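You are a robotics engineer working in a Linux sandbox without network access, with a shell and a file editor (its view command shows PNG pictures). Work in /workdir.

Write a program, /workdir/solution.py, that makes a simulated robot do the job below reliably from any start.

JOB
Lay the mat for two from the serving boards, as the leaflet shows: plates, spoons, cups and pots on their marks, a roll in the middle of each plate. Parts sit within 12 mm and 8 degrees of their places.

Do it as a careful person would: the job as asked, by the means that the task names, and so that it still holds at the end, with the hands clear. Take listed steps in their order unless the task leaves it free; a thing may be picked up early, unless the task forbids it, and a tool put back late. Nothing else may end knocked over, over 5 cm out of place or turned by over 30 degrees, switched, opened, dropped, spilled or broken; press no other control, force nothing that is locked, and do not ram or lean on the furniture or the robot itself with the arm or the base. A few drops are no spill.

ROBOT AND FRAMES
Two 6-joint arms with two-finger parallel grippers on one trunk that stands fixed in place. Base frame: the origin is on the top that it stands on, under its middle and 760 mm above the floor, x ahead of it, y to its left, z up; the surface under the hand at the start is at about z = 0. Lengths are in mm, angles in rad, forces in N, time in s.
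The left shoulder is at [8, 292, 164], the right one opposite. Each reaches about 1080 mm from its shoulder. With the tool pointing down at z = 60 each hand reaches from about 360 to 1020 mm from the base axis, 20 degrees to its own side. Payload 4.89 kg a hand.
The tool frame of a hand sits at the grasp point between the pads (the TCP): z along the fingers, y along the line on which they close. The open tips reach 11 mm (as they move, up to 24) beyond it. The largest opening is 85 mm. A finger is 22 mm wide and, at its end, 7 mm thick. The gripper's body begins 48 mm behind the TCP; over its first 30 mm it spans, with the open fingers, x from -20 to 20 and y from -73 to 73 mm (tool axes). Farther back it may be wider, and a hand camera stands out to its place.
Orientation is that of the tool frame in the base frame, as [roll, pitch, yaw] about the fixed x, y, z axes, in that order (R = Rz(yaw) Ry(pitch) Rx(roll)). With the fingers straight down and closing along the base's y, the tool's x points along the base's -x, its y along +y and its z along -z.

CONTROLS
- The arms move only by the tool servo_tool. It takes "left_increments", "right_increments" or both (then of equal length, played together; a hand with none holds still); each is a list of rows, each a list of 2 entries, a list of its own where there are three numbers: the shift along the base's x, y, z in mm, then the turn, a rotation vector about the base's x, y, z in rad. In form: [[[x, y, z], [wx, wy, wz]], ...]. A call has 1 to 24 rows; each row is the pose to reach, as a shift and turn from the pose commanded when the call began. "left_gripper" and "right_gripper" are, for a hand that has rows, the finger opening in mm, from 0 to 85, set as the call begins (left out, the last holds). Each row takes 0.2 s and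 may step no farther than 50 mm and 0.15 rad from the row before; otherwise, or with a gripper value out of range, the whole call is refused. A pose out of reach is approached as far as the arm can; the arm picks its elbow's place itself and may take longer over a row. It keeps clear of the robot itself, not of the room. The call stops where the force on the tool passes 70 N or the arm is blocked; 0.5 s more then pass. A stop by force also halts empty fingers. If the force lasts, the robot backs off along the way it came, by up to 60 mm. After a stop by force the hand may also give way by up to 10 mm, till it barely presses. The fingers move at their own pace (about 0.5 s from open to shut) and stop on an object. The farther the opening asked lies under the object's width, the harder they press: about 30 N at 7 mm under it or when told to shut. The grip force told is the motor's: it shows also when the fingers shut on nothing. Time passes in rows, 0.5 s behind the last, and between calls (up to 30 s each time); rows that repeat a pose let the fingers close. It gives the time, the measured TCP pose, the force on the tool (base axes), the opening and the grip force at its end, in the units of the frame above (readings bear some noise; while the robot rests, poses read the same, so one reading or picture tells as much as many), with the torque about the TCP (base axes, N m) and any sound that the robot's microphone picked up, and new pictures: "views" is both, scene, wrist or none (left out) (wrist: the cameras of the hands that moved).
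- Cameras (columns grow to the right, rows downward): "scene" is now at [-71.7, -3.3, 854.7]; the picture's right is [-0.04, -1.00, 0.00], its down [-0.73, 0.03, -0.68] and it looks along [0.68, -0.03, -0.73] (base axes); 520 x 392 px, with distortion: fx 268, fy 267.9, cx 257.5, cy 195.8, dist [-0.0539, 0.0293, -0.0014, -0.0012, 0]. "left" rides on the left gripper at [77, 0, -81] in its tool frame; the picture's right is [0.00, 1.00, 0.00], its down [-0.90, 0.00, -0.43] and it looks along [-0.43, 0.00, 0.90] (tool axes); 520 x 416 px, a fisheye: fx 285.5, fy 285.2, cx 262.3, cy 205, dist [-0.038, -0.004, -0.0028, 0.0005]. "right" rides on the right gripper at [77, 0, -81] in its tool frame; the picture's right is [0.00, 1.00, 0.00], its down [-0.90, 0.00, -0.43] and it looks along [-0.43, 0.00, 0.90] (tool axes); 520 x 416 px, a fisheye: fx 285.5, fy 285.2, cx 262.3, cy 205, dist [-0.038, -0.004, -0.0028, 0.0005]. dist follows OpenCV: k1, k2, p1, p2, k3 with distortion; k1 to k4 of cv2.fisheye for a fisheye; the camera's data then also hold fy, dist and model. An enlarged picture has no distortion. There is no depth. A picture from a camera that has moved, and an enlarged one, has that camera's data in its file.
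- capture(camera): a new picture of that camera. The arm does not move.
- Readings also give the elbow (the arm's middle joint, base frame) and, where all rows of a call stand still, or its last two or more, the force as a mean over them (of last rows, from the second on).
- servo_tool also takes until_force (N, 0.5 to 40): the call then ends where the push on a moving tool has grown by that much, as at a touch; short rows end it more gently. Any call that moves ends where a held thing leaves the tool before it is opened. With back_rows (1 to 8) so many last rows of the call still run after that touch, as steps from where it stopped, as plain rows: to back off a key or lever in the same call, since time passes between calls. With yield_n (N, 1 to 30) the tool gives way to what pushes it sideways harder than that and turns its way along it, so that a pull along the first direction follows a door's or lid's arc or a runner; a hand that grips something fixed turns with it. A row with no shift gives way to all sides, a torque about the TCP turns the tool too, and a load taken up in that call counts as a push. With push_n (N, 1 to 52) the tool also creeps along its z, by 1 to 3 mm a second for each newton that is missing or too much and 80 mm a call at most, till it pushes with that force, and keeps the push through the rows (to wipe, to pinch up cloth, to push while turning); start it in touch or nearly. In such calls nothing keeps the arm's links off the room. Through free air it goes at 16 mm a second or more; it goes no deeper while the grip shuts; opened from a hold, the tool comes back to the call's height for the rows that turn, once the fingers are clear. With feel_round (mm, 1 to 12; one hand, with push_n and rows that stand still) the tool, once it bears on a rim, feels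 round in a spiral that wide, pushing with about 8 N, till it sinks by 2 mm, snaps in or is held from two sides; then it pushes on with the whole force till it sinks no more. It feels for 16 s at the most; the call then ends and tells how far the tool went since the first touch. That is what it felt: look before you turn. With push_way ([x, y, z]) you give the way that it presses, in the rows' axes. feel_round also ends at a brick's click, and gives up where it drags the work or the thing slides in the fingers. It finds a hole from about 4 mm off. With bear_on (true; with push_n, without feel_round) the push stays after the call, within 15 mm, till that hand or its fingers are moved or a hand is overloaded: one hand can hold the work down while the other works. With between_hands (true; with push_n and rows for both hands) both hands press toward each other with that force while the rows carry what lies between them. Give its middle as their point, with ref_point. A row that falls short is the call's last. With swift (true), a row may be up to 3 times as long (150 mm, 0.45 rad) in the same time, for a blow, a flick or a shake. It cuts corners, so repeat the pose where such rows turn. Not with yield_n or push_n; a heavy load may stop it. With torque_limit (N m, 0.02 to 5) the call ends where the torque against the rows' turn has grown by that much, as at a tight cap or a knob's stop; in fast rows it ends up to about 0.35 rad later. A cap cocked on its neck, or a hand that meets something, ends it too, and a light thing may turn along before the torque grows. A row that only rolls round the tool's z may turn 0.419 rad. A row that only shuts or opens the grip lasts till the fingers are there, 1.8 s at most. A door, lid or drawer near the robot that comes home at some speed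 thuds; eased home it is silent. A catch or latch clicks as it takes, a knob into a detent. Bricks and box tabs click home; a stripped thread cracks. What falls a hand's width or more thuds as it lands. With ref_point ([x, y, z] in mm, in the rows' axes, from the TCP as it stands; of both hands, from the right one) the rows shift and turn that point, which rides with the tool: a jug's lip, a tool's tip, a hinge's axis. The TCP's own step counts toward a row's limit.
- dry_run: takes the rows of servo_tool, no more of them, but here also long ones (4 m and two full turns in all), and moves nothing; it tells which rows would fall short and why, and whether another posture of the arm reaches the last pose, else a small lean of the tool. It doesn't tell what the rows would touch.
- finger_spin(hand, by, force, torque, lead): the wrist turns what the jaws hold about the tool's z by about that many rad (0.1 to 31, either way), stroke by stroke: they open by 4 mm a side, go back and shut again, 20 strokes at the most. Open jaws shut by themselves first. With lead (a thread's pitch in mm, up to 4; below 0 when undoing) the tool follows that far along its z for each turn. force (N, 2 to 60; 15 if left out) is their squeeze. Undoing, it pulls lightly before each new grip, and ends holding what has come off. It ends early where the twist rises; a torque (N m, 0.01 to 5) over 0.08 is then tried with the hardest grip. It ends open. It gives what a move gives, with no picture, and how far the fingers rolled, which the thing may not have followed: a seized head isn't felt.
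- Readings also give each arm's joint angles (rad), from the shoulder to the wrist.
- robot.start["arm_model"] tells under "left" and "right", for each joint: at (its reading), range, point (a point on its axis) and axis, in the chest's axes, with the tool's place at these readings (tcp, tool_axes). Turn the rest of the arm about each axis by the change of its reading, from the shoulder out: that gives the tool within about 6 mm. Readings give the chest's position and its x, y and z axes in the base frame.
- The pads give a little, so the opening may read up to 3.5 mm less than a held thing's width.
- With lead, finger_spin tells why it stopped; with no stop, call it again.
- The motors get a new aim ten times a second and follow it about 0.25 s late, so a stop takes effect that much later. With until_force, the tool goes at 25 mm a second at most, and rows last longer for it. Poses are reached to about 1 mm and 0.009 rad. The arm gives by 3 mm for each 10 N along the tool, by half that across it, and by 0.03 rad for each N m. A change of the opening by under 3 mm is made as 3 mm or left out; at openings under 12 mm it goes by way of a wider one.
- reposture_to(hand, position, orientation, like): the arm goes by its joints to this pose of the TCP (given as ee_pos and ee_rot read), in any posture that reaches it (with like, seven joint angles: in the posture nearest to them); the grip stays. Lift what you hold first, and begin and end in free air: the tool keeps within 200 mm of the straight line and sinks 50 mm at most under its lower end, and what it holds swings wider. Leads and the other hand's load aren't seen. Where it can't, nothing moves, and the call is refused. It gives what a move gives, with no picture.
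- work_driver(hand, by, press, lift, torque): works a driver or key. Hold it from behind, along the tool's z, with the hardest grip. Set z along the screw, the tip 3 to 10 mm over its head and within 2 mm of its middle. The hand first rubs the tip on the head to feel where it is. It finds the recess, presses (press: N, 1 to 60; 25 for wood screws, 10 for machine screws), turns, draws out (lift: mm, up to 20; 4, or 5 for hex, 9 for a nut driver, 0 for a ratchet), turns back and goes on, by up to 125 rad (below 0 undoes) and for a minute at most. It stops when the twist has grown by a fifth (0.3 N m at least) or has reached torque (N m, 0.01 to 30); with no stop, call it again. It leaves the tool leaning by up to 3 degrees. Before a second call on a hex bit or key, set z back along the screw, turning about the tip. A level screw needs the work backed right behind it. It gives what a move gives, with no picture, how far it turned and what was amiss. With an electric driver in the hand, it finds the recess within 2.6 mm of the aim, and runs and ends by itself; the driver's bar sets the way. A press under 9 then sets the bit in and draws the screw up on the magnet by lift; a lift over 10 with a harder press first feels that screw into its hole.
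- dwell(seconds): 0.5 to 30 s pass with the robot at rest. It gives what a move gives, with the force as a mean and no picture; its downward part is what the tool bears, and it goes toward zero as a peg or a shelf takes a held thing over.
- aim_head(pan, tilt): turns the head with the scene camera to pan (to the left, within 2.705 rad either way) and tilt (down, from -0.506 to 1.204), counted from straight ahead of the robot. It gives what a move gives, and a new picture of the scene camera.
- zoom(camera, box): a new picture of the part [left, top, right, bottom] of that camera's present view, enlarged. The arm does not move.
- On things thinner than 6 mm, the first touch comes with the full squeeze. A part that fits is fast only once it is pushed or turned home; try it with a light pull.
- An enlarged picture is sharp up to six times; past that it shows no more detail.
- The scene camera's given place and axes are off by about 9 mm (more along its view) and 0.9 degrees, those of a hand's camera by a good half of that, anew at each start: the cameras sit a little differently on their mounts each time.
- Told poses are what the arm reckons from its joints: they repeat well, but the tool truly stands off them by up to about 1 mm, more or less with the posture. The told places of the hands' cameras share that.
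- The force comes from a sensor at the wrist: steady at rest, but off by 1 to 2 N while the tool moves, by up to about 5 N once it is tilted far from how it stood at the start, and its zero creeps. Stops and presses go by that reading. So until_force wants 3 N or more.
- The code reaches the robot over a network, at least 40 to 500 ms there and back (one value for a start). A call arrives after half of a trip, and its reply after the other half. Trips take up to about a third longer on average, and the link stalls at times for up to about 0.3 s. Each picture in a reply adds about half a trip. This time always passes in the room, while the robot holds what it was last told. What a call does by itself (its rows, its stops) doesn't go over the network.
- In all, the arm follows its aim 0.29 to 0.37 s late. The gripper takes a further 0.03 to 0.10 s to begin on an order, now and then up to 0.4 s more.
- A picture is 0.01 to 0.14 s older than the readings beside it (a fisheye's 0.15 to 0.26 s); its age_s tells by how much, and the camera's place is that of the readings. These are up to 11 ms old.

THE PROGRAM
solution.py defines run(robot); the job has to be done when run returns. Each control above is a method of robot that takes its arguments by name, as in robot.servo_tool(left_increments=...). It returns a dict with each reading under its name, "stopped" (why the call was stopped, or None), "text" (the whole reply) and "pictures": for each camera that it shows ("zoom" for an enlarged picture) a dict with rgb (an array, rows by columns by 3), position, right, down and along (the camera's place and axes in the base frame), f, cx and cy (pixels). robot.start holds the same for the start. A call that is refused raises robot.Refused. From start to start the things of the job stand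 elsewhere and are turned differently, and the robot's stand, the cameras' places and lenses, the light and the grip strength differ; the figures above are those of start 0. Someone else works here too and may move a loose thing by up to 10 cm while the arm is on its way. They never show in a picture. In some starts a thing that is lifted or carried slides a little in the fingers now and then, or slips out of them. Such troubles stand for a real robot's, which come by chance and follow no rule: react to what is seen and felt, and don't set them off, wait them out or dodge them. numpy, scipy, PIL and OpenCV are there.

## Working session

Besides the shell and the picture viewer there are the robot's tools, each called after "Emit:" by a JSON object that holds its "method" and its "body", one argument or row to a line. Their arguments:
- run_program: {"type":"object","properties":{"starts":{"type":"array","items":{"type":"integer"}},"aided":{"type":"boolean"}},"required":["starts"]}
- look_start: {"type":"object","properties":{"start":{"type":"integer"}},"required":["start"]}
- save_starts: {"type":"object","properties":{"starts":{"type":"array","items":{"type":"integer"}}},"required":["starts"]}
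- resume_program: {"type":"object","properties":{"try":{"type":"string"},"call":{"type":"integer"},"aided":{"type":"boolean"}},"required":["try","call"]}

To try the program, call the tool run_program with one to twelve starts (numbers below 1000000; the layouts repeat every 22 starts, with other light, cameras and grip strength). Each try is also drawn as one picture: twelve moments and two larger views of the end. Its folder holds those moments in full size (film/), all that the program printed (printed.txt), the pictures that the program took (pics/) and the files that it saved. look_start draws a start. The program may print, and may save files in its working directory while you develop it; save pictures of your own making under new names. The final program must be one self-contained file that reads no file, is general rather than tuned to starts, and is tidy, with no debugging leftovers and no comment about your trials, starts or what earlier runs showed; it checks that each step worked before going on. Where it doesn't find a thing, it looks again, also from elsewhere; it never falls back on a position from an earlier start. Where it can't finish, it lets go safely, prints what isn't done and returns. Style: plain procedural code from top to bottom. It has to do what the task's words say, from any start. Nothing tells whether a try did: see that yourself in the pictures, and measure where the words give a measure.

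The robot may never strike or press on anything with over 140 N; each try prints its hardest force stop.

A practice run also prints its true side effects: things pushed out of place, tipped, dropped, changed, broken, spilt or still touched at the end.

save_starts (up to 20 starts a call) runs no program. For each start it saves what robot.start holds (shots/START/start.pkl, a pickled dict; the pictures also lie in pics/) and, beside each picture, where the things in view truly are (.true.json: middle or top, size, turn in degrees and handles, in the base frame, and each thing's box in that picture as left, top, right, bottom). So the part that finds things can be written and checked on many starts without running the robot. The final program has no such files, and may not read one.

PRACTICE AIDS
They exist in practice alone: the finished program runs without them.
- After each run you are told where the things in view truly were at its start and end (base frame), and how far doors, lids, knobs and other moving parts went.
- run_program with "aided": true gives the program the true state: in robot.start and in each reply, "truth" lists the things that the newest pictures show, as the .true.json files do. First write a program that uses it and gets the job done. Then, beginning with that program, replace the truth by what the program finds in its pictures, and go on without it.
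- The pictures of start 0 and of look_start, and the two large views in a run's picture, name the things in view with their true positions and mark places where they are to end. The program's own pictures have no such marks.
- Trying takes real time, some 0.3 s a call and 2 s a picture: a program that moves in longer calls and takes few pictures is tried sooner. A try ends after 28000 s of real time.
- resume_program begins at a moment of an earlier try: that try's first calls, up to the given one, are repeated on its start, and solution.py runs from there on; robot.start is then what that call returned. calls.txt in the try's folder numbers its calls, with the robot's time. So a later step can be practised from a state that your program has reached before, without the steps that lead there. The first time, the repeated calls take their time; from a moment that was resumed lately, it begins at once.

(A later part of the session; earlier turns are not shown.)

```bash
cd /workdir && sed -n 1,420p solution.py
```

```text
"""Lay the table mat for two in the leaflet's order: plates, spoons, cups, pots, rolls.

Each hand calibrates its camera on the mat's print and then serves the place on its own side.
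Before every move the side is surveyed; the first part that is off its mark is fetched, and the
next survey checks it. Lengths are in mm, angles in rad, all in the robot's base frame.
"""
from collections import namedtuple
from itertools import product
from types import SimpleNamespace

import cv2
import numpy as np
from scipy.optimize import least_squares
from scipy.spatial import cKDTree
from scipy.spatial.transform import Rotation

SIDE = {"right": -1, "left": 1}
UP = np.array([0.0, 0.0, 1.0])
DOWN = np.diag([-1.0, 1.0, -1.0])


class Trouble(Exception):
    """A step did not go as planned."""


# ---------------------------------------------------------------- geometry

def turn(axis, angle):
    """Rotation matrices about the axis "x", "y" or "z"."""
    return Rotation.from_rotvec(np.multiply.outer(angle, np.eye(3)["xyz".index(axis)])).as_matrix()


def spun(spin, rot):
    """A rotation, turned further by rotation vectors."""
    return Rotation.from_rotvec(spin).as_matrix() @ rot


def heading(angle):
    """Level unit vectors."""
    return np.stack([np.cos(angle), np.sin(angle), np.zeros_like(angle)], -1)


def length(v):
    return np.sqrt((v * v).sum(-1))


def unit(v):
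    return v / (length(v)[..., None] + 1e-9)


def wrap(angle, period=2 * np.pi):
    return (angle + period / 2) % period - period / 2


def angle_between(a, b):
    """The angle of the rotation from a to b."""
    return np.arccos(np.clip(((a * b).sum((-1, -2)) - 1) / 2, -1, 1))


def into_frame(frame, points):
    """Points as seen from a level frame (x, y, z, yaw)."""
    return (points - frame[:3]) @ turn("z", frame[3])


def from_frame(frame, points):
    return np.asarray(points, float) @ turn("z", frame[3]).T + frame[:3]


def placed(pose, points):
    """Points given in a body's frame, for one pose (position, rotation) of it or for rows of poses."""
    return pose[0][..., None, :] + points @ np.swapaxes(pose[1], -1, -2)


def compose(pose, inner):
    """The pose of something that has the pose `inner` in a body's frame."""
    return pose[0] + pose[1] @ inner[0], pose[1] @ inner[1]


def chain(*paths):
    """Poses and rows of poses, joined into one path."""
    return (np.concatenate([np.reshape(p[0], (-1, 3)) for p in paths]),
            np.concatenate([np.reshape(p[1], (-1, 3, 3)) for p in paths]))


def raised(pose, height):
    return pose[0] + np.multiply.outer(height, UP), pose[1]


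def yaw_of(direction):
    return np.arctan2(direction[..., 1], direction[..., 0])


# ---------------------------------------------------------------- the arms

# The left arm; the right one is its mirror image.
SHOULDER = np.array([60.0, 420.0, 164.0])
UPPER_ARM, FOREARM, ARM_OFFSET, WRIST_LINK, TOOL_LENGTH = 425.0, 392.0, 134.0, 100.0, 242.0
JOINT_LOW = np.array([-1.6, -0.9, 0.22, -0.6, 0.55, -2.98])
JOINT_HIGH = np.array([1.4, 1.6, 2.6, 4.0, 2.6, 2.98])


def arm_joints(hand, pos, rot):
    """Joint angles, elbow up, for rows of tool poses."""
    mirror = np.array([1, SIDE[hand], 1])
    tool_x, tool_z = rot[:, :, 0] * mirror, rot[:, :, 2] * mirror
    wrist = pos * mirror - TOOL_LENGTH * tool_z - SHOULDER
    swing = -np.arctan2(wrist[:, 1], wrist[:, 0]) - np.arcsin(
        np.minimum(ARM_OFFSET / length(wrist[:, :2]), 1))
    ahead, aside = heading(-swing), heading(np.pi / 2 - swing)
    dip = np.arctan2(-(tool_z * ahead).sum(1), -tool_z[:, 2])
    link = np.cos(dip)[:, None] * ahead - np.sin(dip)[:, None] * UP
    wrist = wrist - WRIST_LINK * link
    out, high = (wrist * ahead).sum(1), wrist[:, 2]
    bend = np.arccos(np.clip(
        (out ** 2 + high ** 2 - UPPER_ARM ** 2 - FOREARM ** 2) / (2 * UPPER_ARM * FOREARM), -1, 1))
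    lean = np.arctan2(out, high) - np.arctan2(FOREARM * np.sin(bend), UPPER_ARM + FOREARM * np.cos(bend))
    nod = np.arccos(np.clip(-(tool_z * aside).sum(1), -1, 1))
    roll = np.arctan2((np.cross(link, tool_x) * tool_z).sum(1), -(link * tool_x).sum(1))
    return np.stack([swing, lean, bend, lean + bend - dip, nod, roll], 1)


def arm_shape(hand, joints):
    """Tool positions, tool rotations and the points elbow, wrist 1, 2, 3 for rows of joint angles."""
    swing, lean, bend, flex, nod, roll = (joints[:, i, None] for i in range(6))
    ahead, aside = heading(-swing[:, 0]), heading(np.pi / 2 - swing[:, 0])
    dip = lean + bend - flex
    link = np.cos(dip) * ahead - np.sin(dip) * UP
    tool_z = -np.cos(nod) * aside - np.sin(nod) * (np.sin(dip) * ahead + np.cos(dip) * UP)
    tool_x = -np.cos(roll) * link + np.sin(roll) * np.cross(tool_z, link)
    elbow = SHOULDER + UPPER_ARM * (np.sin(lean) * ahead + np.cos(lean) * UP)
    first = elbow + FOREARM * (np.sin(lean + bend) * ahead + np.cos(lean + bend) * UP)
    second = first - ARM_OFFSET * aside
    third = second + WRIST_LINK * link
    mirror = np.array([1, SIDE[hand], 1])
    tool_x, tool_z = tool_x * mirror, tool_z * mirror
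    rot = np.stack([tool_x, np.cross(tool_z, tool_x), tool_z], 2)
    return third * mirror + TOOL_LENGTH * tool_z, rot, np.stack([elbow, first, second, third], 1) * mirror


def tip_reach(opening):
    """How far the finger tips stand out beyond the grasp point."""
    return np.sqrt(57.0 ** 2 - (opening / 2 - 5.5) ** 2) - 32.3


def hand_balls(opening):
    """Balls (x, y, z, radius) in the tool frame that cover the hand, its camera and its wrist."""
    tip, half = tip_reach(opening), opening / 2
    knuckle = 63 + 14 * opening / 85
    balls = [(50, 0, -110, 20)] + [(0, 0, -back, 45) for back in (115, 145, 180, 215, 250, 280)]
    for side in (-1, 1):
        balls += [(x, side * (half + 3.5), tip - back, 4) for x in (-7, 0, 7) for back in (4, 10, 16)]
        balls += [(x, side * (half + 7), tip - back, 7.5) for x in (-4.5, 4.5) for back in (23, 33)]
        for x in (-6, 6):
            balls += [(x, side * (half + 16), tip - 50, 14), (x, side * ((half + knuckle) / 2 + 2), tip - 70, 15),
                      (x, side * (knuckle - 14), tip - 92, 15)]
        balls += [(0, side * 20, -70, 22), (-44, side * 8, -105, 26), (82, side * 8, -102, 27)]
    return np.array(balls)


def arm_balls(hand, path, opening):
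    """Centres (for each pose of the path) and radii of balls that cover the hand and the forearm."""
    elbow, first, second, third = arm_shape(hand, arm_joints(hand, *path))[2].transpose(1, 0, 2)
    links = [first + share * (elbow - first) for share in np.arange(0, 0.7, 0.08)]
    links += [first + share * (second - first) for share in (-0.2, 0.33, 0.66)]
    links += [second + share * (third - second) for share in (-0.25, 0.1, 0.5)]
    balls = hand_balls(opening)
    return (np.concatenate([placed(path, balls[:, :3]), np.stack(links, 1)], 1),
            np.r_[balls[:, 3], np.full(len(links), 46.0)])


def within_reach(hand, path):
    joints = arm_joints(hand, *path)
    return ((joints > JOINT_LOW) & (joints < JOINT_HIGH)).all(1)


def straight(*poses, spacing=12.0):
    """A path (positions, rotations) along straight lines through the poses."""
    pieces = []
    for start, end in zip(poses, poses[1:]):
        spin = Rotation.from_matrix(end[1] @ start[1].T).as_rotvec()
        share = np.linspace(0, 1, int(max(length(end[0] - start[0]), 150 * length(spin)) / spacing) + 2)[1:, None]
        pieces.append((start[0] + share * (end[0] - start[0]), spun(share * spin, start[1])))
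    return chain(*pieces)


def by_joints(hand, start, end, rear=0.0):
    """The path between two poses on which all joints turn evenly, the arm rearing up by an angle meanwhile."""
    first, last = arm_joints(hand, *chain(start, end))
    up = rear * np.array([0, -1, 0, -1, 0, 0])
    stops = [first, first + up, last + up, last]
    joints = [np.linspace(a, b, int(np.abs(b - a) @ [50, 50, 30, 15, 15, 10]) + 2) for a, b in zip(stops, stops[1:])]
    return arm_shape(hand, np.concatenate(joints))[:2]


# ---------------------------------------------------------------- commands

def hand_pose(job, hand):
    return (np.array(job.readings[hand + "_ee_pos"], float),
            Rotation.from_euler("xyz", job.readings[hand + "_ee_rot"]).as_matrix())


def holds(job, hand):
    """Whether the fingers press on something. The faint, unsteady force on a soft thing takes a few readings."""
    for _ in range(6):
        if job.readings[hand + "_finger_force"] > 0.45:
            return job.readings[hand + "_width"] > 0.9
        job.readings.update(job.robot.dwell(seconds=0.5))
    return False


def play(job, hand, poses, opening=None, **options):
    """Servo the hand through the poses. Gives the reason if it was stopped; a slide in the fingers is none."""
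    if opening is not None:
        options[hand + "_gripper"] = float(opening)
    for _ in range(60):
        pos, rot = hand_pose(job, hand)
        rows = poses[:len(poses) if len(poses) <= 24 else min(24, len(poses) // 2)]
        options[hand + "_increments"] = [
            [(p - pos).tolist(), Rotation.from_matrix(r @ rot.T).as_rotvec().tolist()] for p, r in rows]
        job.readings.update(job.robot.servo_tool(**options))
        stopped, (pos, rot) = job.readings["stopped"], hand_pose(job, hand)
        offsets = [length(p - pos) + 150 * angle_between(r, rot) for p, r in rows]
        if stopped and "left the tool" in stopped and holds(job, hand):
            poses = poses[np.argmin(offsets):]
        elif stopped or offsets[-1] > 15:
            return stopped or "it fell short"
        elif len(rows) == len(poses):
            return None
        else:
            poses = poses[len(rows):]
    return "it gets no farther"


def follow(job, hand, path, step=40.0, opening=None):
    """Run along a path in rows of at most `step` mm, starting and ending gently."""
    pos, rot = chain(hand_pose(job, hand), path)
    spins = Rotation.from_matrix(rot[1:] @ rot[:-1].transpose(0, 2, 1)).as_rotvec()
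    cost = np.maximum(length(np.diff(pos, axis=0)) / step, length(spins) / min(0.13, step / 220)) + 1e-9
    marks = np.r_[0, np.cumsum(cost)]
    count = int(np.ceil(marks[-1])) + 2
    pace = np.minimum(1, 0.4 * np.minimum(np.arange(count) + 1, np.arange(count, 0, -1)))
    poses = []
    for at in np.cumsum(pace) / pace.sum() * marks[-1]:
        i = min(np.searchsorted(marks, at) - 1, len(cost) - 1)
        share = (at - marks[i]) / cost[i]
        poses.append((pos[i] + share * (pos[i + 1] - pos[i]), spun(share * spins[i], rot[i])))
    stopped = play(job, hand, poses + poses[-1:], opening)
    if stopped:
        raise Trouble(f"the {hand} hand was held up on its way ({stopped})")


def creep(job, hand, path, force, step=6.0):
    """Go slowly along a path until a touch. Gives how far the hand stopped short of its end."""
    poses = list(zip(*straight(hand_pose(job, hand), *zip(*path), spacing=step)))
    play(job, hand, poses, until_force=force)
    return length(hand_pose(job, hand)[0] - poses[-1][0])


def set_fingers(job, hand, opening):
    play(job, hand, [hand_pose(job, hand)] * 4, opening)


# ---------------------------------------------------------------- pictures

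# Tints, as the logarithms of red / green and green / blue under white light.
STEEL, CRUST, GREEN = (0.0, 0.03), (0.28, 0.68), (-0.72, 0.57)
WOOD, MAT_RED, FLASK_ORANGE = (0.13, 0.28), (0.70, 0.08), (0.45, 0.56)


def make_view(picture, pose, opening, side):
    """A hand camera's picture with its corrected camera, its tints and edges, and where it sees freely."""
    view = SimpleNamespace(
        told=(np.array(picture["position"], float), np.array([picture[k] for k in ("right", "down", "along")])),
        focal=np.array([picture["f"], picture.get("fy", picture["f"])]),
        middle=np.array([picture["cx"], picture["cy"]]),
        fisheye=picture["dist"] if picture.get("model") == "fisheye" else None)
    correct(view, side.correction)
    view.logs = np.log(cv2.GaussianBlur(picture["rgb"].astype(np.float32), (0, 0), 1.0) + 12)
    view.tint = -np.diff(view.logs, axis=2) - side.white
    view.free = np.zeros(view.logs.shape[:2], np.float32)
    view.free[3:-3, 3:-3] = 1
    for ball in hand_balls(opening):
        centre = pose[0] + pose[1] @ ball[:3]
        if ball[2] > -60:
            size = view.focal[0] * (ball[3] + 3) / ((centre - view.place) @ view.axes[2])
            cv2.circle(view.free, project(view, centre).astype(int).tolist(), int(size), 0, -1)
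    leaflet = side.leaflet[(side.leaflet - view.place) @ view.axes[2] > 30]
    if view.fisheye is None and len(leaflet) > 2:
        cv2.fillConvexPoly(view.free, cv2.convexHull(project(view, leaflet).astype(np.int32)), 0)
    sharp = edge_field(view.logs, 0.012) * view.free[..., None]
    view.edges = (cv2.GaussianBlur(sharp, (0, 0), 2.5), sharp)
    return view


def take_view(job, hand, wide=False):
    if wide:
        picture = job.robot.capture(camera=hand)["pictures"][hand]
    else:
        picture = job.robot.zoom(camera=hand, box=[122, 30, 402, 290])["pictures"]["zoom"]
    return make_view(picture, hand_pose(job, hand), job.readings[hand + "_width"], job.sides[hand])


def edge_field(image, faint):
    """Cosine and sine of twice the direction across the edges, scaled to at most 1 on an edge's crest."""
    across, down = cv2.Sobel(image, -1, 1, 0) / 8, cv2.Sobel(image, -1, 0, 1) / 8
    slope = np.sqrt((across ** 2 + down ** 2).sum(2)) + 1e-6
    scale = slope * (cv2.dilate(slope, np.ones((5, 5))) + faint)
    return np.dstack([(across ** 2 - down ** 2).sum(2) / scale, (2 * across * down).sum(2) / scale])


def edge_pattern(steps):
    """What the edge field shows on lines that run along these pixel steps."""
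    across, down = unit(steps).T
    return np.stack([down ** 2 - across ** 2, -2 * across * down], 1)


def correct(view, correction):
    """Shift (mm) and turn (mrad) the told camera in its own axes."""
    view.place = view.told[0] + correction[:3] @ view.told[1]
    view.axes = Rotation.from_rotvec(correction[3:] / 1000).as_matrix().T @ view.told[1]


def project(view, points):
    local = (points - view.place) @ view.axes.T
    flat = local[..., :2] / np.maximum(local[..., 2:], 1e-3)
    if view.fisheye is not None:
        radius = length(flat)[..., None] + 1e-9
        angle = np.arctan(radius)
        flat = flat / radius * angle * np.polyval([*view.fisheye[::-1], 1], angle ** 2)
    return np.clip(flat * view.focal + view.middle, -9999, 9999)


def sample(image, pixels):
    """The image's values at pixel positions; zero outside."""
    grid = pixels.reshape(-1, pixels.shape[-2], 2).astype(np.float32)
    return cv2.remap(image, grid, None, cv2.INTER_LINEAR).reshape(pixels.shape[:-1] + image.shape[2:])


def seeing(views, points):
    """The views that see all the points."""
    return [view for view in views if sample(view.free, project(view, points)).min() > 0.9]


def level_grid(low, high, cell, height):
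    xs, ys = np.meshgrid(np.arange(low[0], high[0], cell), np.arange(low[1], high[1], cell), indexing="ij")
    return np.dstack([xs, ys, np.full(xs.shape, float(height))])


def tint_match(tint, wanted):
    """1 for the wanted tint, falling to 0 for others."""
    return np.exp(-((tint - wanted) ** 2).sum(-1) / (2 * (0.09 + 0.13 * length(np.array(wanted))) ** 2))


def tint_map(views, grid, wanted):
    """How well the tint at each point of a grid matches, over the views that see it."""
    total, weight = 0.0, 0.01
    for view in views:
        pixels = project(view, grid)
        free = sample(view.free, pixels)
        total, weight = total + free * tint_match(sample(view.tint, pixels), wanted), weight + free
    return total / weight


def change_map(views, earlier, grid):
    """How much the pictures differ at each point of a grid from earlier ones of the same stations, up to 1."""
    total, weight = 0.0, 0.3
    for pair in zip(views, earlier):
        (new, old), (seen, seen_before) = ([sample(getattr(view, layer), project(view, grid)) for view in pair]
                                           for layer in ("logs", "free"))
        free = seen * seen_before > 0.9
        if free.any():
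            change = length(new - old - np.median((new - old)[free], 0))
            total, weight = total + free * np.clip(change / 0.25 - 0.3, 0, 1), weight + free
    return cv2.GaussianBlur(np.float32(total / weight + np.zeros(grid.shape[:2])), (0, 0), 2.0)


# ---------------------------------------------------------------- the mat and the boards

MAT_HALF, MAT_TOP = np.array([150.0, 310.0]), 4.0
BOARD_HALF, BOARD_TOP = np.array([170.0, 150.0]), 8.0
TABLE_AREA = (300, -1000), (1200, 1000)
# The print, from the mat's middle: ovals as (x, y, half length, half width).
PRINTED_OVALS = [(25.5, -182, 117, 117), (25.5, -182, 70, 70), (25.5, 118, 117, 117), (25.5, 118, 70, 70),
                 (-108.7, -36.4, 31, 31), (-108.7, 264, 31, 31), (-118.7, 39.6, 22, 22), (-118.6, -277.3, 22, 22),
                 (-20.5, -36.3, 29.2, 21.9), (-20.5, 264.2, 29.2, 21.9)]


def printed_lines():
    """Points on the mat's printed lines and the directions across them."""
    points, across = [], []
    for x, y, a, b in PRINTED_OVALS:
        circle = heading(np.linspace(0, 2 * np.pi, 48, endpoint=False))
        points.append(circle * [a, b, 0] + [x, y, 0])
        across.append(circle)
    for axis, side in product((0, 1), (-1, 1)):
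        out, along = np.eye(3)[axis], np.eye(3)[1 - axis]
        middle = side * (MAT_HALF[axis] - 2.5) * out
        points.append(middle + np.linspace(-0.93, 0.93, 48)[:, None] * along * MAT_HALF[1 - axis])
        across.append(np.tile(out, (48, 1)))
    return np.concatenate(points), np.concatenate(across)


def spot_sheet(views, tint, half, top, area):
    """The rough frame of the rectangle of this tint and half size that fits best in the area, or None."""
    grid = level_grid(*area, 4, top)
    tinted = tint_map(views, grid, tint)
    reach = 4 * int(length(half) / 4 + 8)
    patch = level_grid((-reach, -reach), (reach + 1, reach + 1), 4, 0)
    best, frame = 0.12, None
    for yaw in np.linspace(-0.6, 0.6, 41):
        beyond = (np.abs(patch @ turn("z", yaw))[..., :2] - half).max(2)
        shape = (beyond < 0) - 2.0 * ((beyond > 0) & (beyond < 16))
        fit = cv2.filter2D(tinted, -1, shape / (beyond < 0).sum(), borderType=cv2.BORDER_CONSTANT)
        if fit.max() > best:
            best, frame = fit.max(), np.r_[grid.reshape(-1, 3)[fit.argmax()], yaw]
    return frame


def fit_print(views, frame, correction=None):
    """Fit the mat's frame, and the camera's correction if one is given, to the printed lines.
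```

```bash
cd /workdir && sed -n 420,800p solution.py
```

```text
    """Fit the mat's frame, and the camera's correction if one is given, to the printed lines.

    Gives both, and the share of the lines in view that were found where the fit puts them.
    """
    points, across = printed_lines()
    values = np.r_[frame[[0, 1, 3]], [] if correction is None else correction]

    def frame_of(values):
        return np.array([values[0], values[1], MAT_TOP, values[2]])

    def pixels_of(values, shifts):
        for view in views:
            if correction is not None:
                correct(view, values[3:])
            yield project(view, from_frame(frame_of(values), points[:, None] + shifts[:, None] * across[:, None]))

    def misfits(values):
        parts = [((pixels[rows, 0] - seen) * normal).sum(1)
                 for pixels, (rows, seen, normal) in zip(pixels_of(values, np.zeros(1)), found)]
        return np.concatenate(parts + [values[3:] / 10])

    for reach in (18, 14, 9, 5, 3, 3):
        found, in_view = [], 0
        for view, pixels in zip(views, pixels_of(values, np.arange(-reach - 4, reach + 4.1, 0.25))):
            light, clear = sample(view.logs, pixels)[..., 1], sample(view.free, pixels).min(1) > 0.99
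            ridge = light[:, 16:-16] - np.maximum(light[:, :-32], light[:, 32:])
            peak = np.where(ridge >= 0.7 * ridge.max(1, keepdims=True), light[:, 16:-16], 0).argmax(1) + 16
            rows = np.flatnonzero(clear & (ridge.max(1) > 0.15))
            onward = from_frame(frame_of(values), points[rows] + np.cross(UP, across[rows]))
            along = project(view, onward) - pixels[rows, pixels.shape[1] // 2]
            found.append((rows, pixels[rows, peak[rows]], unit(along[:, ::-1] * [1, -1])))
            in_view += clear.sum()
        values = least_squares(misfits, values, loss="cauchy", f_scale=reach / 4, x_scale="jac").x
    share = (np.abs(misfits(values)) < 1.5).sum() / max(in_view, 200)
    return frame_of(values), values[3:], share


def ground(side, points):
    """The height of the board, the mat or the table under the points."""
    if side.board is None:
        return np.full(points.shape[:-1], BOARD_TOP)
    on_mat, on_board = ((np.abs(into_frame(frame, points)[..., :2]) < half + 3).all(-1)
                        for frame, half in ((side.mat, MAT_HALF), (side.board, BOARD_HALF)))
    return np.maximum(on_mat * MAT_TOP, on_board * BOARD_TOP)


# ---------------------------------------------------------------- the parts and how they look

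def ring(radius, z, count=40):
    """A closed loop around the z axis."""
    return heading(np.linspace(0, 2 * np.pi, count + 1)) * radius + z * UP


def evenly(line, spacing):
    """Points at even distances along a line."""
    marks = np.r_[0, np.cumsum(length(np.diff(line, axis=0)))]
    at = np.linspace(0, marks[-1], int(marks[-1] / spacing) + 2)
    return np.stack([np.interp(at, marks, column) for column in line.T], 1)


def spots(*rings):
    return np.concatenate([ring(radius, z, 6)[1:] for radius, z in rings])


def rounded_box(a, b, z):
    loop = ring(1, 0)
    return (loop / np.cbrt((np.abs(loop) ** 3).sum(1, keepdims=True)) * [a, b, 0]) @ turn("z", -0.03) + z * UP


VESSELS = ("cup", "salt pot", "toothpick pot")
FAIR_MATCH, GOOD_MATCH = 0.165, 0.25
SECTORS = 8
LYING = turn("y", np.pi / 2)
BOWL = np.array([60.0, 0.0, 0.0])
HANDLE_EDGE = np.array([(-86, 1, -5), (-80, 4, -4), (-68, 5.8, -2), (-48, 6.5, 1), (-25, 5.7, 4), (0, 4.1, 6),
                        (28, 3, 7)])
# Highlights run along a lying cup.
STREAKS = ring(10, 0, 6) + np.resize([-26, 16], 7)[:, None] * UP
ROLL_GROOVE = np.array([(-16, -14, 17), (-8, -15, 17), (0, -14, 17), (7, -9, 17), (11, -5, 17)])

# Each part in its own frame (origin in its middle, z up): half its size, the loops that span its hull, the
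# height of its plainest outline, its tint and spots that show it, the edges that show on top, and its foot.
PARTS = {
    "plate": SimpleNamespace(
        size=(115, 115, 13.5), hull=[], level=11, tint=STEEL, spots=spots((60, -11), (102, 11)), foot=ring(70, -13.5),
        edges=[ring(114.3, 12), ring(90.5, 8), ring(73, -8), ring(46.5, -10.5)]),
    "spoon": SimpleNamespace(
        size=(87, 20, 8.5), hull=[], level=4, tint=STEEL, foot=np.array([(60, 0, -8.5), (-85, 0, -8.5)]),
        spots=np.r_[spots((8, 3), (14, 3)) + BOWL, HANDLE_EDGE[2:] * [1, 0, 1]],
        edges=[ring(1, 4) * [26.5, 20.3, 1] + BOWL, HANDLE_EDGE[1:], HANDLE_EDGE[1:] * [1, -1, 1],
               np.r_[HANDLE_EDGE[2::-1], HANDLE_EDGE[:3] * [1, -1, 1]]]),
    "cup": SimpleNamespace(
        size=(27.5, 27.5, 36), hull=[ring(27.3, 35.5), ring(23.5, -34)], level=35, tint=STEEL,
        spots=spots((7, 29), (16, 29)), edges=[ring(26.3, 35)], foot=ring(21, -35)),
    "salt pot": SimpleNamespace(
        size=(18, 18, 37), hull=[ring(11, 37), ring(17.3, 31), ring(18, 10), ring(18, -36)], level=32, tint=STEEL,
        spots=spots((5, 35), (12, 33)), edges=[ring(17.3, 32)], foot=ring(18, -36)),
    "toothpick pot": SimpleNamespace(
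        size=(18, 18, 37), hull=[ring(17.5, 37), ring(18, 20), ring(17, -36)], level=35, tint=GREEN,
        spots=spots((5, 29), (12, 29)), edges=[ring(17.2, 37)], foot=ring(17, -36)),
    "roll": SimpleNamespace(
        size=(35.5, 27, 20.5), level=-3, tint=CRUST, spots=spots((8, 5), (20, 0)) * [1.35, 1, 1], edges=[],
        hull=[rounded_box(*size) for size in ((32, 21.5, -20), (32.5, 24, -14), (34.7, 26.9, -5), (33.7, 26.6, 4),
                                              (28.5, 23.5, 12), (16, 14, 18))]),
}


def is_lying(kind, pose):
    """Whether this is a cup or a pot that lies on its side."""
    return kind in VESSELS and abs(pose[1][2, 2]) < 0.7


def is_upturned(pose):
    """Whether a part lies on its back or stands on its head."""
    return pose[1][2, 2] <= -0.7


def is_on_head(kind, pose):
    return kind in VESSELS and is_upturned(pose)


def tinted_spots(kind, pose):
    """Where the part's tint should show, in its frame: on the end that is up, or all along a lying salt pot."""
    if kind == "salt pot" and is_lying(kind, pose):
        return spots((6, -24), (6, 0), (6, 24))
    return PARTS[kind].spots * [1, 1, -1 if is_on_head(kind, pose) else 1]


def outline(kind, pose, view):
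    """Where edges should show (in the part's frame), their pattern, and weights for groups of them.

    The part's plainest line makes one group for each sector, and each further line one more.
    """
    part, (pos, rot) = PARTS[kind], pose
    lines = [part.foot] if is_on_head(kind, pose) else part.edges
    if part.hull:
        body = np.concatenate(part.hull)
        corners = cv2.convexHull(project(view, pos + body @ rot.T).astype(np.float32), returnPoints=False)[:, 0]
        hull = body[np.r_[corners, corners[0]]]
        lines = [hull] + [STREAKS] * (kind == "cup") if is_lying(kind, pose) else lines + [hull]
    lines = [evenly(line, 12 if kind == "plate" else 3) for line in lines]
    steps = np.concatenate([np.diff(project(view, pos + line @ rot.T), axis=0) for line in lines])
    points = np.concatenate([(line[1:] + line[:-1]) / 2 for line in lines])
    number = np.concatenate([np.full(len(line) - 1, i) for i, line in enumerate(lines)])
    out = ((points - lines[0].mean(0)) / (np.ptp(lines[0], axis=0) + 1)) @ rot.T
    group = np.where(number > 0, SECTORS - 1 + number, yaw_of(out) // (2 * np.pi / SECTORS) % SECTORS)
    groups = np.arange(SECTORS + len(lines) - 1)[:, None] == group
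    return points, edge_pattern(steps), groups / np.maximum(groups.sum(1, keepdims=True), 1)


def verdict(groups, tint, floor):
    """One score from the agreement of each group of edges and of the tint."""
    logs = np.log(np.maximum(groups, floor))
    rest = logs[SECTORS:] if len(logs) > SECTORS else logs
    return np.exp(0.65 * logs[:SECTORS].mean(0) + 0.35 * rest.mean(0)) * (0.15 + 0.85 * tint ** 2)


def match(views, kind, pose, positions, rotations, sharp=True):
    """How well the pictures agree with each of many poses near `pose`, from 0 to about 1."""
    part, tinted, sums, counts = PARTS[kind], tinted_spots(kind, pose), 0.02, 0.15
    for view in views:
        if (pose[0] - view.place) @ view.axes[2] < 40:
            continue
        points, pattern, groups = outline(kind, pose, view)
        seen, spots_seen = (sample(view.free, project(view, pose[0] + p @ pose[1].T)) for p in (points, tinted))
        if seen.mean() < 0.15:
            continue
        field, tints = (sample(image, project(view, positions[:, None] + p @ rotations.transpose(0, 2, 1)))
                        for image, p in ((view.edges[sharp], points), (view.tint, tinted)))
        edges = (field * pattern).sum(2)
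        if sharp:
            edges = 1.4 * edges ** 3 / (length(field) + 1e-6)
        sums = sums + np.vstack([groups * seen @ edges.T, tint_match(tints, part.tint) @ spots_seen])
        counts = counts + np.r_[groups @ seen, spots_seen.sum()][:, None]
    if np.isscalar(sums):
        return np.zeros(len(positions))
    means = sums / counts
    return verdict(means[:-1], means[-1], 0.02 if sharp else 0.05) * at_rest(kind, positions, rotations)


def lowest(kind, positions, rotations):
    """The height of the part's lowest point."""
    part = PARTS[kind]
    return positions[..., 2] + (rotations[..., 2, :] @ np.concatenate(part.hull or part.edges + [part.foot]).T).min(-1)


def at_rest(kind, positions, rotations):
    """1 for poses in which a part rests flat on the table, the mat or a board; less for others."""
    gap = np.maximum(np.abs(lowest(kind, positions, rotations) - 4) - 4, 0)
    tilt = np.arccos(np.clip(rotations[..., 2, 2], -1, 1))
    return (0.7 + 0.3 * np.exp(-(gap / 6) ** 2)) * (0.8 + 0.2 * np.exp(-(wrap(tilt, np.pi / 2) / 0.3) ** 2))


def refine(views, kind, poses, spread):
    """Climb from each pose to the best one nearby, dropping the weaker ones on the way.

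    `spread` is the first width of the search along and about x, y and z.
    """
    random = np.random.default_rng(0)
    tries = [SimpleNamespace(kind=kind, pose=pose, cloud=np.diag(np.square(spread))) for pose in poses]
    for stage, keep in enumerate((40, 20, 12, 8, 6, 4, 3, 2, 2, 2, 2, 1)):
        for this in tries:
            steps = random.multivariate_normal(np.zeros(6), this.cloud, 160, method="eigh")
            positions, rotations = this.pose[0] + steps[:, :3], spun(steps[:, 3:], this.pose[1])
            scores = match(views, kind, this.pose, positions, rotations, stage > 2)
            best = steps[np.argsort(-scores)[:20]]
            this.pose = this.pose[0] + best[:, :3].mean(0), spun(best[:, 3:].mean(0), this.pose[1])
            this.cloud, this.score = 0.25 * this.cloud + 0.75 * best.T @ best / len(best), scores.max()
        tries = sorted(tries, key=lambda this: -this.score)[:keep]
    return tries[0]


def likely_poses(views, kind, area, height, rotations, count, earlier=()):
    """The best poses from a search over the whole area, in the pictures laid flat at the outline's height.

    With earlier views, places that have changed since come first.
    """
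    part, cell = PARTS[kind], 2.0
    lift = part.level * abs(rotations[0][2, 2])
    grid = level_grid(*area, cell, height + lift)
    layers, weight = np.zeros(grid.shape, np.float32), np.zeros(grid.shape[:2], np.float32)
    for view in views:
        pixels = project(view, grid)
        free = cv2.erode(sample(view.free, pixels), np.ones((3, 3)))
        edges, tinted = edge_field(sample(view.logs, pixels), 0.025), tint_match(sample(view.tint, pixels), part.tint)
        layers, weight = layers + np.dstack([edges, tinted]) * free[..., None], weight + free
    layers = cv2.GaussianBlur(layers / (weight[..., None] + 0.3), (0, 0), 1.0)
    if earlier:
        layers[..., 2] *= change_map(views, earlier, grid)
    above = SimpleNamespace(place=1e4 * UP, axes=np.array([[0, 1, 0], [1, 0, 0], [0, 0, -1]]), focal=1e4 / cell,
                            middle=0, fisheye=None)
    margin = 64
    layers = np.stack([np.pad(layer, margin) for layer in cv2.split(layers)])

    def moved(points):
        for column, row in np.rint(project(above, points)).astype(int) + margin:
            yield layers[:, row:row + grid.shape[0], column:column + grid.shape[1]]

    peaks = []
    for rot in rotations:
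        points, pattern, groups = outline(kind, (np.zeros(3), rot), above)
        edges = np.full((len(groups),) + weight.shape, 0.1, np.float32)
        for layer, group, (a, b) in zip(moved(points @ rot.T), groups.argmax(0), pattern * groups.max(0)[:, None]):
            edges[group] += cv2.addWeighted(layer[0], a, layer[1], b, 0)
        tinted = tinted_spots(kind, (np.zeros(3), rot))
        score = verdict(edges, sum(layer[2] for layer in moved(tinted @ rot.T)) / len(tinted), 0.1)
        tops = np.flatnonzero(score == cv2.dilate(score, np.ones((9, 9))))
        tops = tops[np.argsort(-score.flat[tops])[:5 * count]]
        peaks += [(score.flat[i], grid.reshape(-1, 3)[i] - lift * UP, rot) for i in tops]
    poses, places = [], np.zeros((0, 3))
    for _, pos, rot in sorted(peaks, key=lambda peak: -peak[0]):
        if len(poses) < count and (length(places - pos) < 25).sum() < 4:
            poses, places = poses + [(pos, rot)], np.vstack([places, pos])
    return poses


def swung_spoons(views, pose):
    """The best poses of a spoon that is swung about its bowl, which shows more plainly than its handle."""
    bowl, found = compose(pose, (BOWL, np.eye(3)))[0], []
    for yaw in np.arange(0, 2 * np.pi, 0.15):
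        rotations = turn("z", yaw + np.linspace(-0.075, 0.075, 15))
        rotations = (rotations[:, None] @ turn("y", np.array([0, 0.05, -0.05, 0.12, -0.12]))).reshape(-1, 3, 3)
        positions = bowl - rotations @ BOWL
        scores = match(views, "spoon", (positions[35], rotations[35]), positions, rotations)
        found.append((scores.max(), (positions[scores.argmax()], rotations[scores.argmax()])))
    return [pose for _, pose in sorted(found, key=lambda entry: -entry[0])[:4]]


def fallen_poses(views, kind, area, count, earlier=()):
    """Likely poses of a part that has fallen: it may lie on its side or on its back, or lean on something."""
    size = PARTS[kind].size
    rotations = turn("z", np.arange(0, 2 * np.pi, 6 / max(size)))
    rotations = {"plate": rotations[:1], "spoon": rotations, "roll": rotations}.get(kind, rotations @ LYING)
    poses = likely_poses(views, kind, area, min(size) + 5, rotations, count, earlier)
    flips = (0,) if kind in ("plate", "roll") else (0, np.pi)
    return [(pos + 11 * abs(lean) * UP, rot @ turn("x", flip) @ turn("y", lean * 19 / max(size)))
            for (pos, rot), flip, lean in product(poses, flips, (0, -1, 1) if earlier else (0,))]


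def find(views, kind, area, last, taken, earlier):
    """The part's likeliest pose and its score.

    Unless it stands where and as it last did, it is sought all over the area but for the places taken;
    on a second look or a poor match also as a fallen thing, which is trusted more where the scene has changed.
    """
    size, yaws = PARTS[kind].size, {"spoon": np.arange(0, 2 * np.pi, 0.1), "roll": np.arange(0, np.pi, 0.25)}
    lean, spin = {"plate": (0.01, 0), "spoon": (0.02, 0.05), "roll": (0.05, 0.12)}.get(kind, (0.06, 0.04))
    best = SimpleNamespace(pose=None, score=0.0, trust=1.0)

    def attempt(poses, spread, lean=lean, spin=spin, trust=1.0):
        poses = [pose for pose in poses if all(length((pose[0] - other)[:2]) > 28 for other in taken)]
        if poses:
            found = refine(views, kind, poses, (spread, spread, 3, lean, lean, spin))
            if found.score * trust > best.score and all(length((found.pose[0] - other)[:2]) > 28 for other in taken):
                best.pose, best.score, best.trust = found.pose, found.score * trust, trust

    if last and last.pose:
        attempt([last.pose], 2, trust=max(last.trust, 1))
        if (best.score > max(0.22, 0.8 * last.score) and length(best.pose[0] - last.pose[0]) < 4
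                and not is_lying(kind, best.pose)):
            return best
    attempt(likely_poses(views, kind, area, size[2] + 6, turn("z", yaws.get(kind, np.zeros(1))), 24), 3)
    if best.pose and kind == "spoon":
        attempt(swung_spoons(views, best.pose), 1.5, spin=0.015)
    if kind == "cup" and best.score < GOOD_MATCH:
        attempt(likely_poses(views, kind, area, size[2] + 6, turn("x", np.full(1, np.pi)), 12), 3)
    if earlier and (best.score < GOOD_MATCH or len(views) > 10):
        attempt(fallen_poses(views, kind, area, 20, earlier), 4, 4 / max(size), 3 / max(size), trust=1.25)
    if best.score < GOOD_MATCH:
        attempt(fallen_poses(views, kind, area, 50), 6, 2 / max(size), 2 / max(size), trust=0.8)
    if best.pose and is_lying(kind, best.pose):
        pos, rot = best.pose
        attempt([(pos + aside * np.cross(UP, rot[:, 2]) - sink * UP, rot @ turn("x", flip))
                 for aside, sink, flip in product(range(-20, 21, 10), (0, 7), (0, np.pi))], 3, trust=best.trust)
    if best.pose and kind == "roll" and best.score < 1.5 * GOOD_MATCH:
        attempt([(best.pose[0], best.pose[1] @ turn("x", tilt)) for tilt in (-1.2, 1.2)], 3, 0.2, trust=best.trust)
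    if best.pose:
        attempt([(best.pose[0] + shift, best.pose[1]) for shift in ring(5, 0, 4)], 2, lean=0.05, trust=best.trust)
    return best


def roll_pose(side, views, pos, rot):
    """The knot on a roll tells which way round it lies; where none shows, it lies on its back."""
    if abs(rot[2, 2]) < 0.7:
        return pos, rot
    top, grooves, light = pos + lofted([ring(0, 12), ring(14, 12)], 1.5), [], np.zeros(2)
    ways = rot, rot @ turn("z", np.pi)
    for view in seeing(views, top):
        green = view.logs[..., 1].copy()
        dark = cv2.morphologyEx(green, cv2.MORPH_BLACKHAT, np.ones((11, 11)))
        grooves.append(np.percentile(sample(dark, project(view, top)), 97))
        light += [sample(green, project(view, placed((pos, way), ROLL_GROOVE))).sum() for way in ways]
    if len(grooves) > 1 and np.median(grooves) < 0.09:
        return np.r_[pos[:2], ground(side, pos) + 20], rot @ turn("x", np.pi)
    return pos, ways[light.argmin()]


def shows_foot(views, kind, pose):
    """Whether the upper end of a standing cup or salt pot is its foot, which alone can look quite plain."""
    height = PARTS[kind].size[2] - 2
    top = placed(pose, lofted([ring(0, height), ring(13, height)], 1.5))
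    spreads = [np.ptp(np.percentile(sample(view.logs, project(view, top))[:, 1], (5, 95)))
               for view in seeing(views, top)]
    return sum(spread < 0.08 for spread in spreads) > len(spreads) / 5


def is_reversed(views, pose):
    """Whether a lying salt pot has its steel cap, which stands out from its white body, at the other end."""
    bands = placed(pose, ring(18, 0)[16:25] + np.array([-31, -28, -20, 10, 20, 28, 31])[:, None, None] * UP)
    contrast = np.zeros(len(bands))
    for view in seeing(views, bands):
        light = sample(view.logs, project(view, bands))[..., 1]
        contrast += np.abs(light - np.median(light[2:5], 0)).mean(1)
    return contrast[:2].sum() > contrast[-2:].sum()


def straightened(side, views, kind, pose):
    """The pose without the slight tilt that comes of noise, and with top and bottom told apart."""
    pos, rot = pose
    if is_upturned(pose) and kind != "spoon":
        rot = rot @ turn("x", np.pi)
    tilt = np.arccos(np.clip(rot[2, 2], -1, 1))
    if is_lying(kind, pose):
        rot = turn("z", yaw_of(rot[:, 2])) @ turn("y", tilt if abs(tilt - np.pi / 2) > 0.2 else np.pi / 2)
        return pos, rot @ turn("x", np.pi) if kind == "salt pot" and is_reversed(views, (pos, rot)) else rot
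    if tilt < {"roll": 0.25, "spoon": 0.12}.get(kind, 0.09):
        rot = turn("z", yaw_of(rot[:, 0]))
    if kind == "roll":
        return roll_pose(side, views, pos, rot)
    if kind in ("cup", "salt pot") and shows_foot(views, kind, (pos, rot)):
        return np.r_[pos[:2], ground(side, pos) + PARTS[kind].size[2]], turn("x", np.pi)
    if kind == "plate":
        under = ground(side, pos + ring(30, 0)) + PARTS[kind].size[2]
        if np.ptp(under) == 0 and abs(under[0] - pos[2]) < 6:
            pos = np.r_[pos[:2], under[0]]
    return pos, rot


# ---------------------------------------------------------------- room to move

ROOMY = 45.0
```

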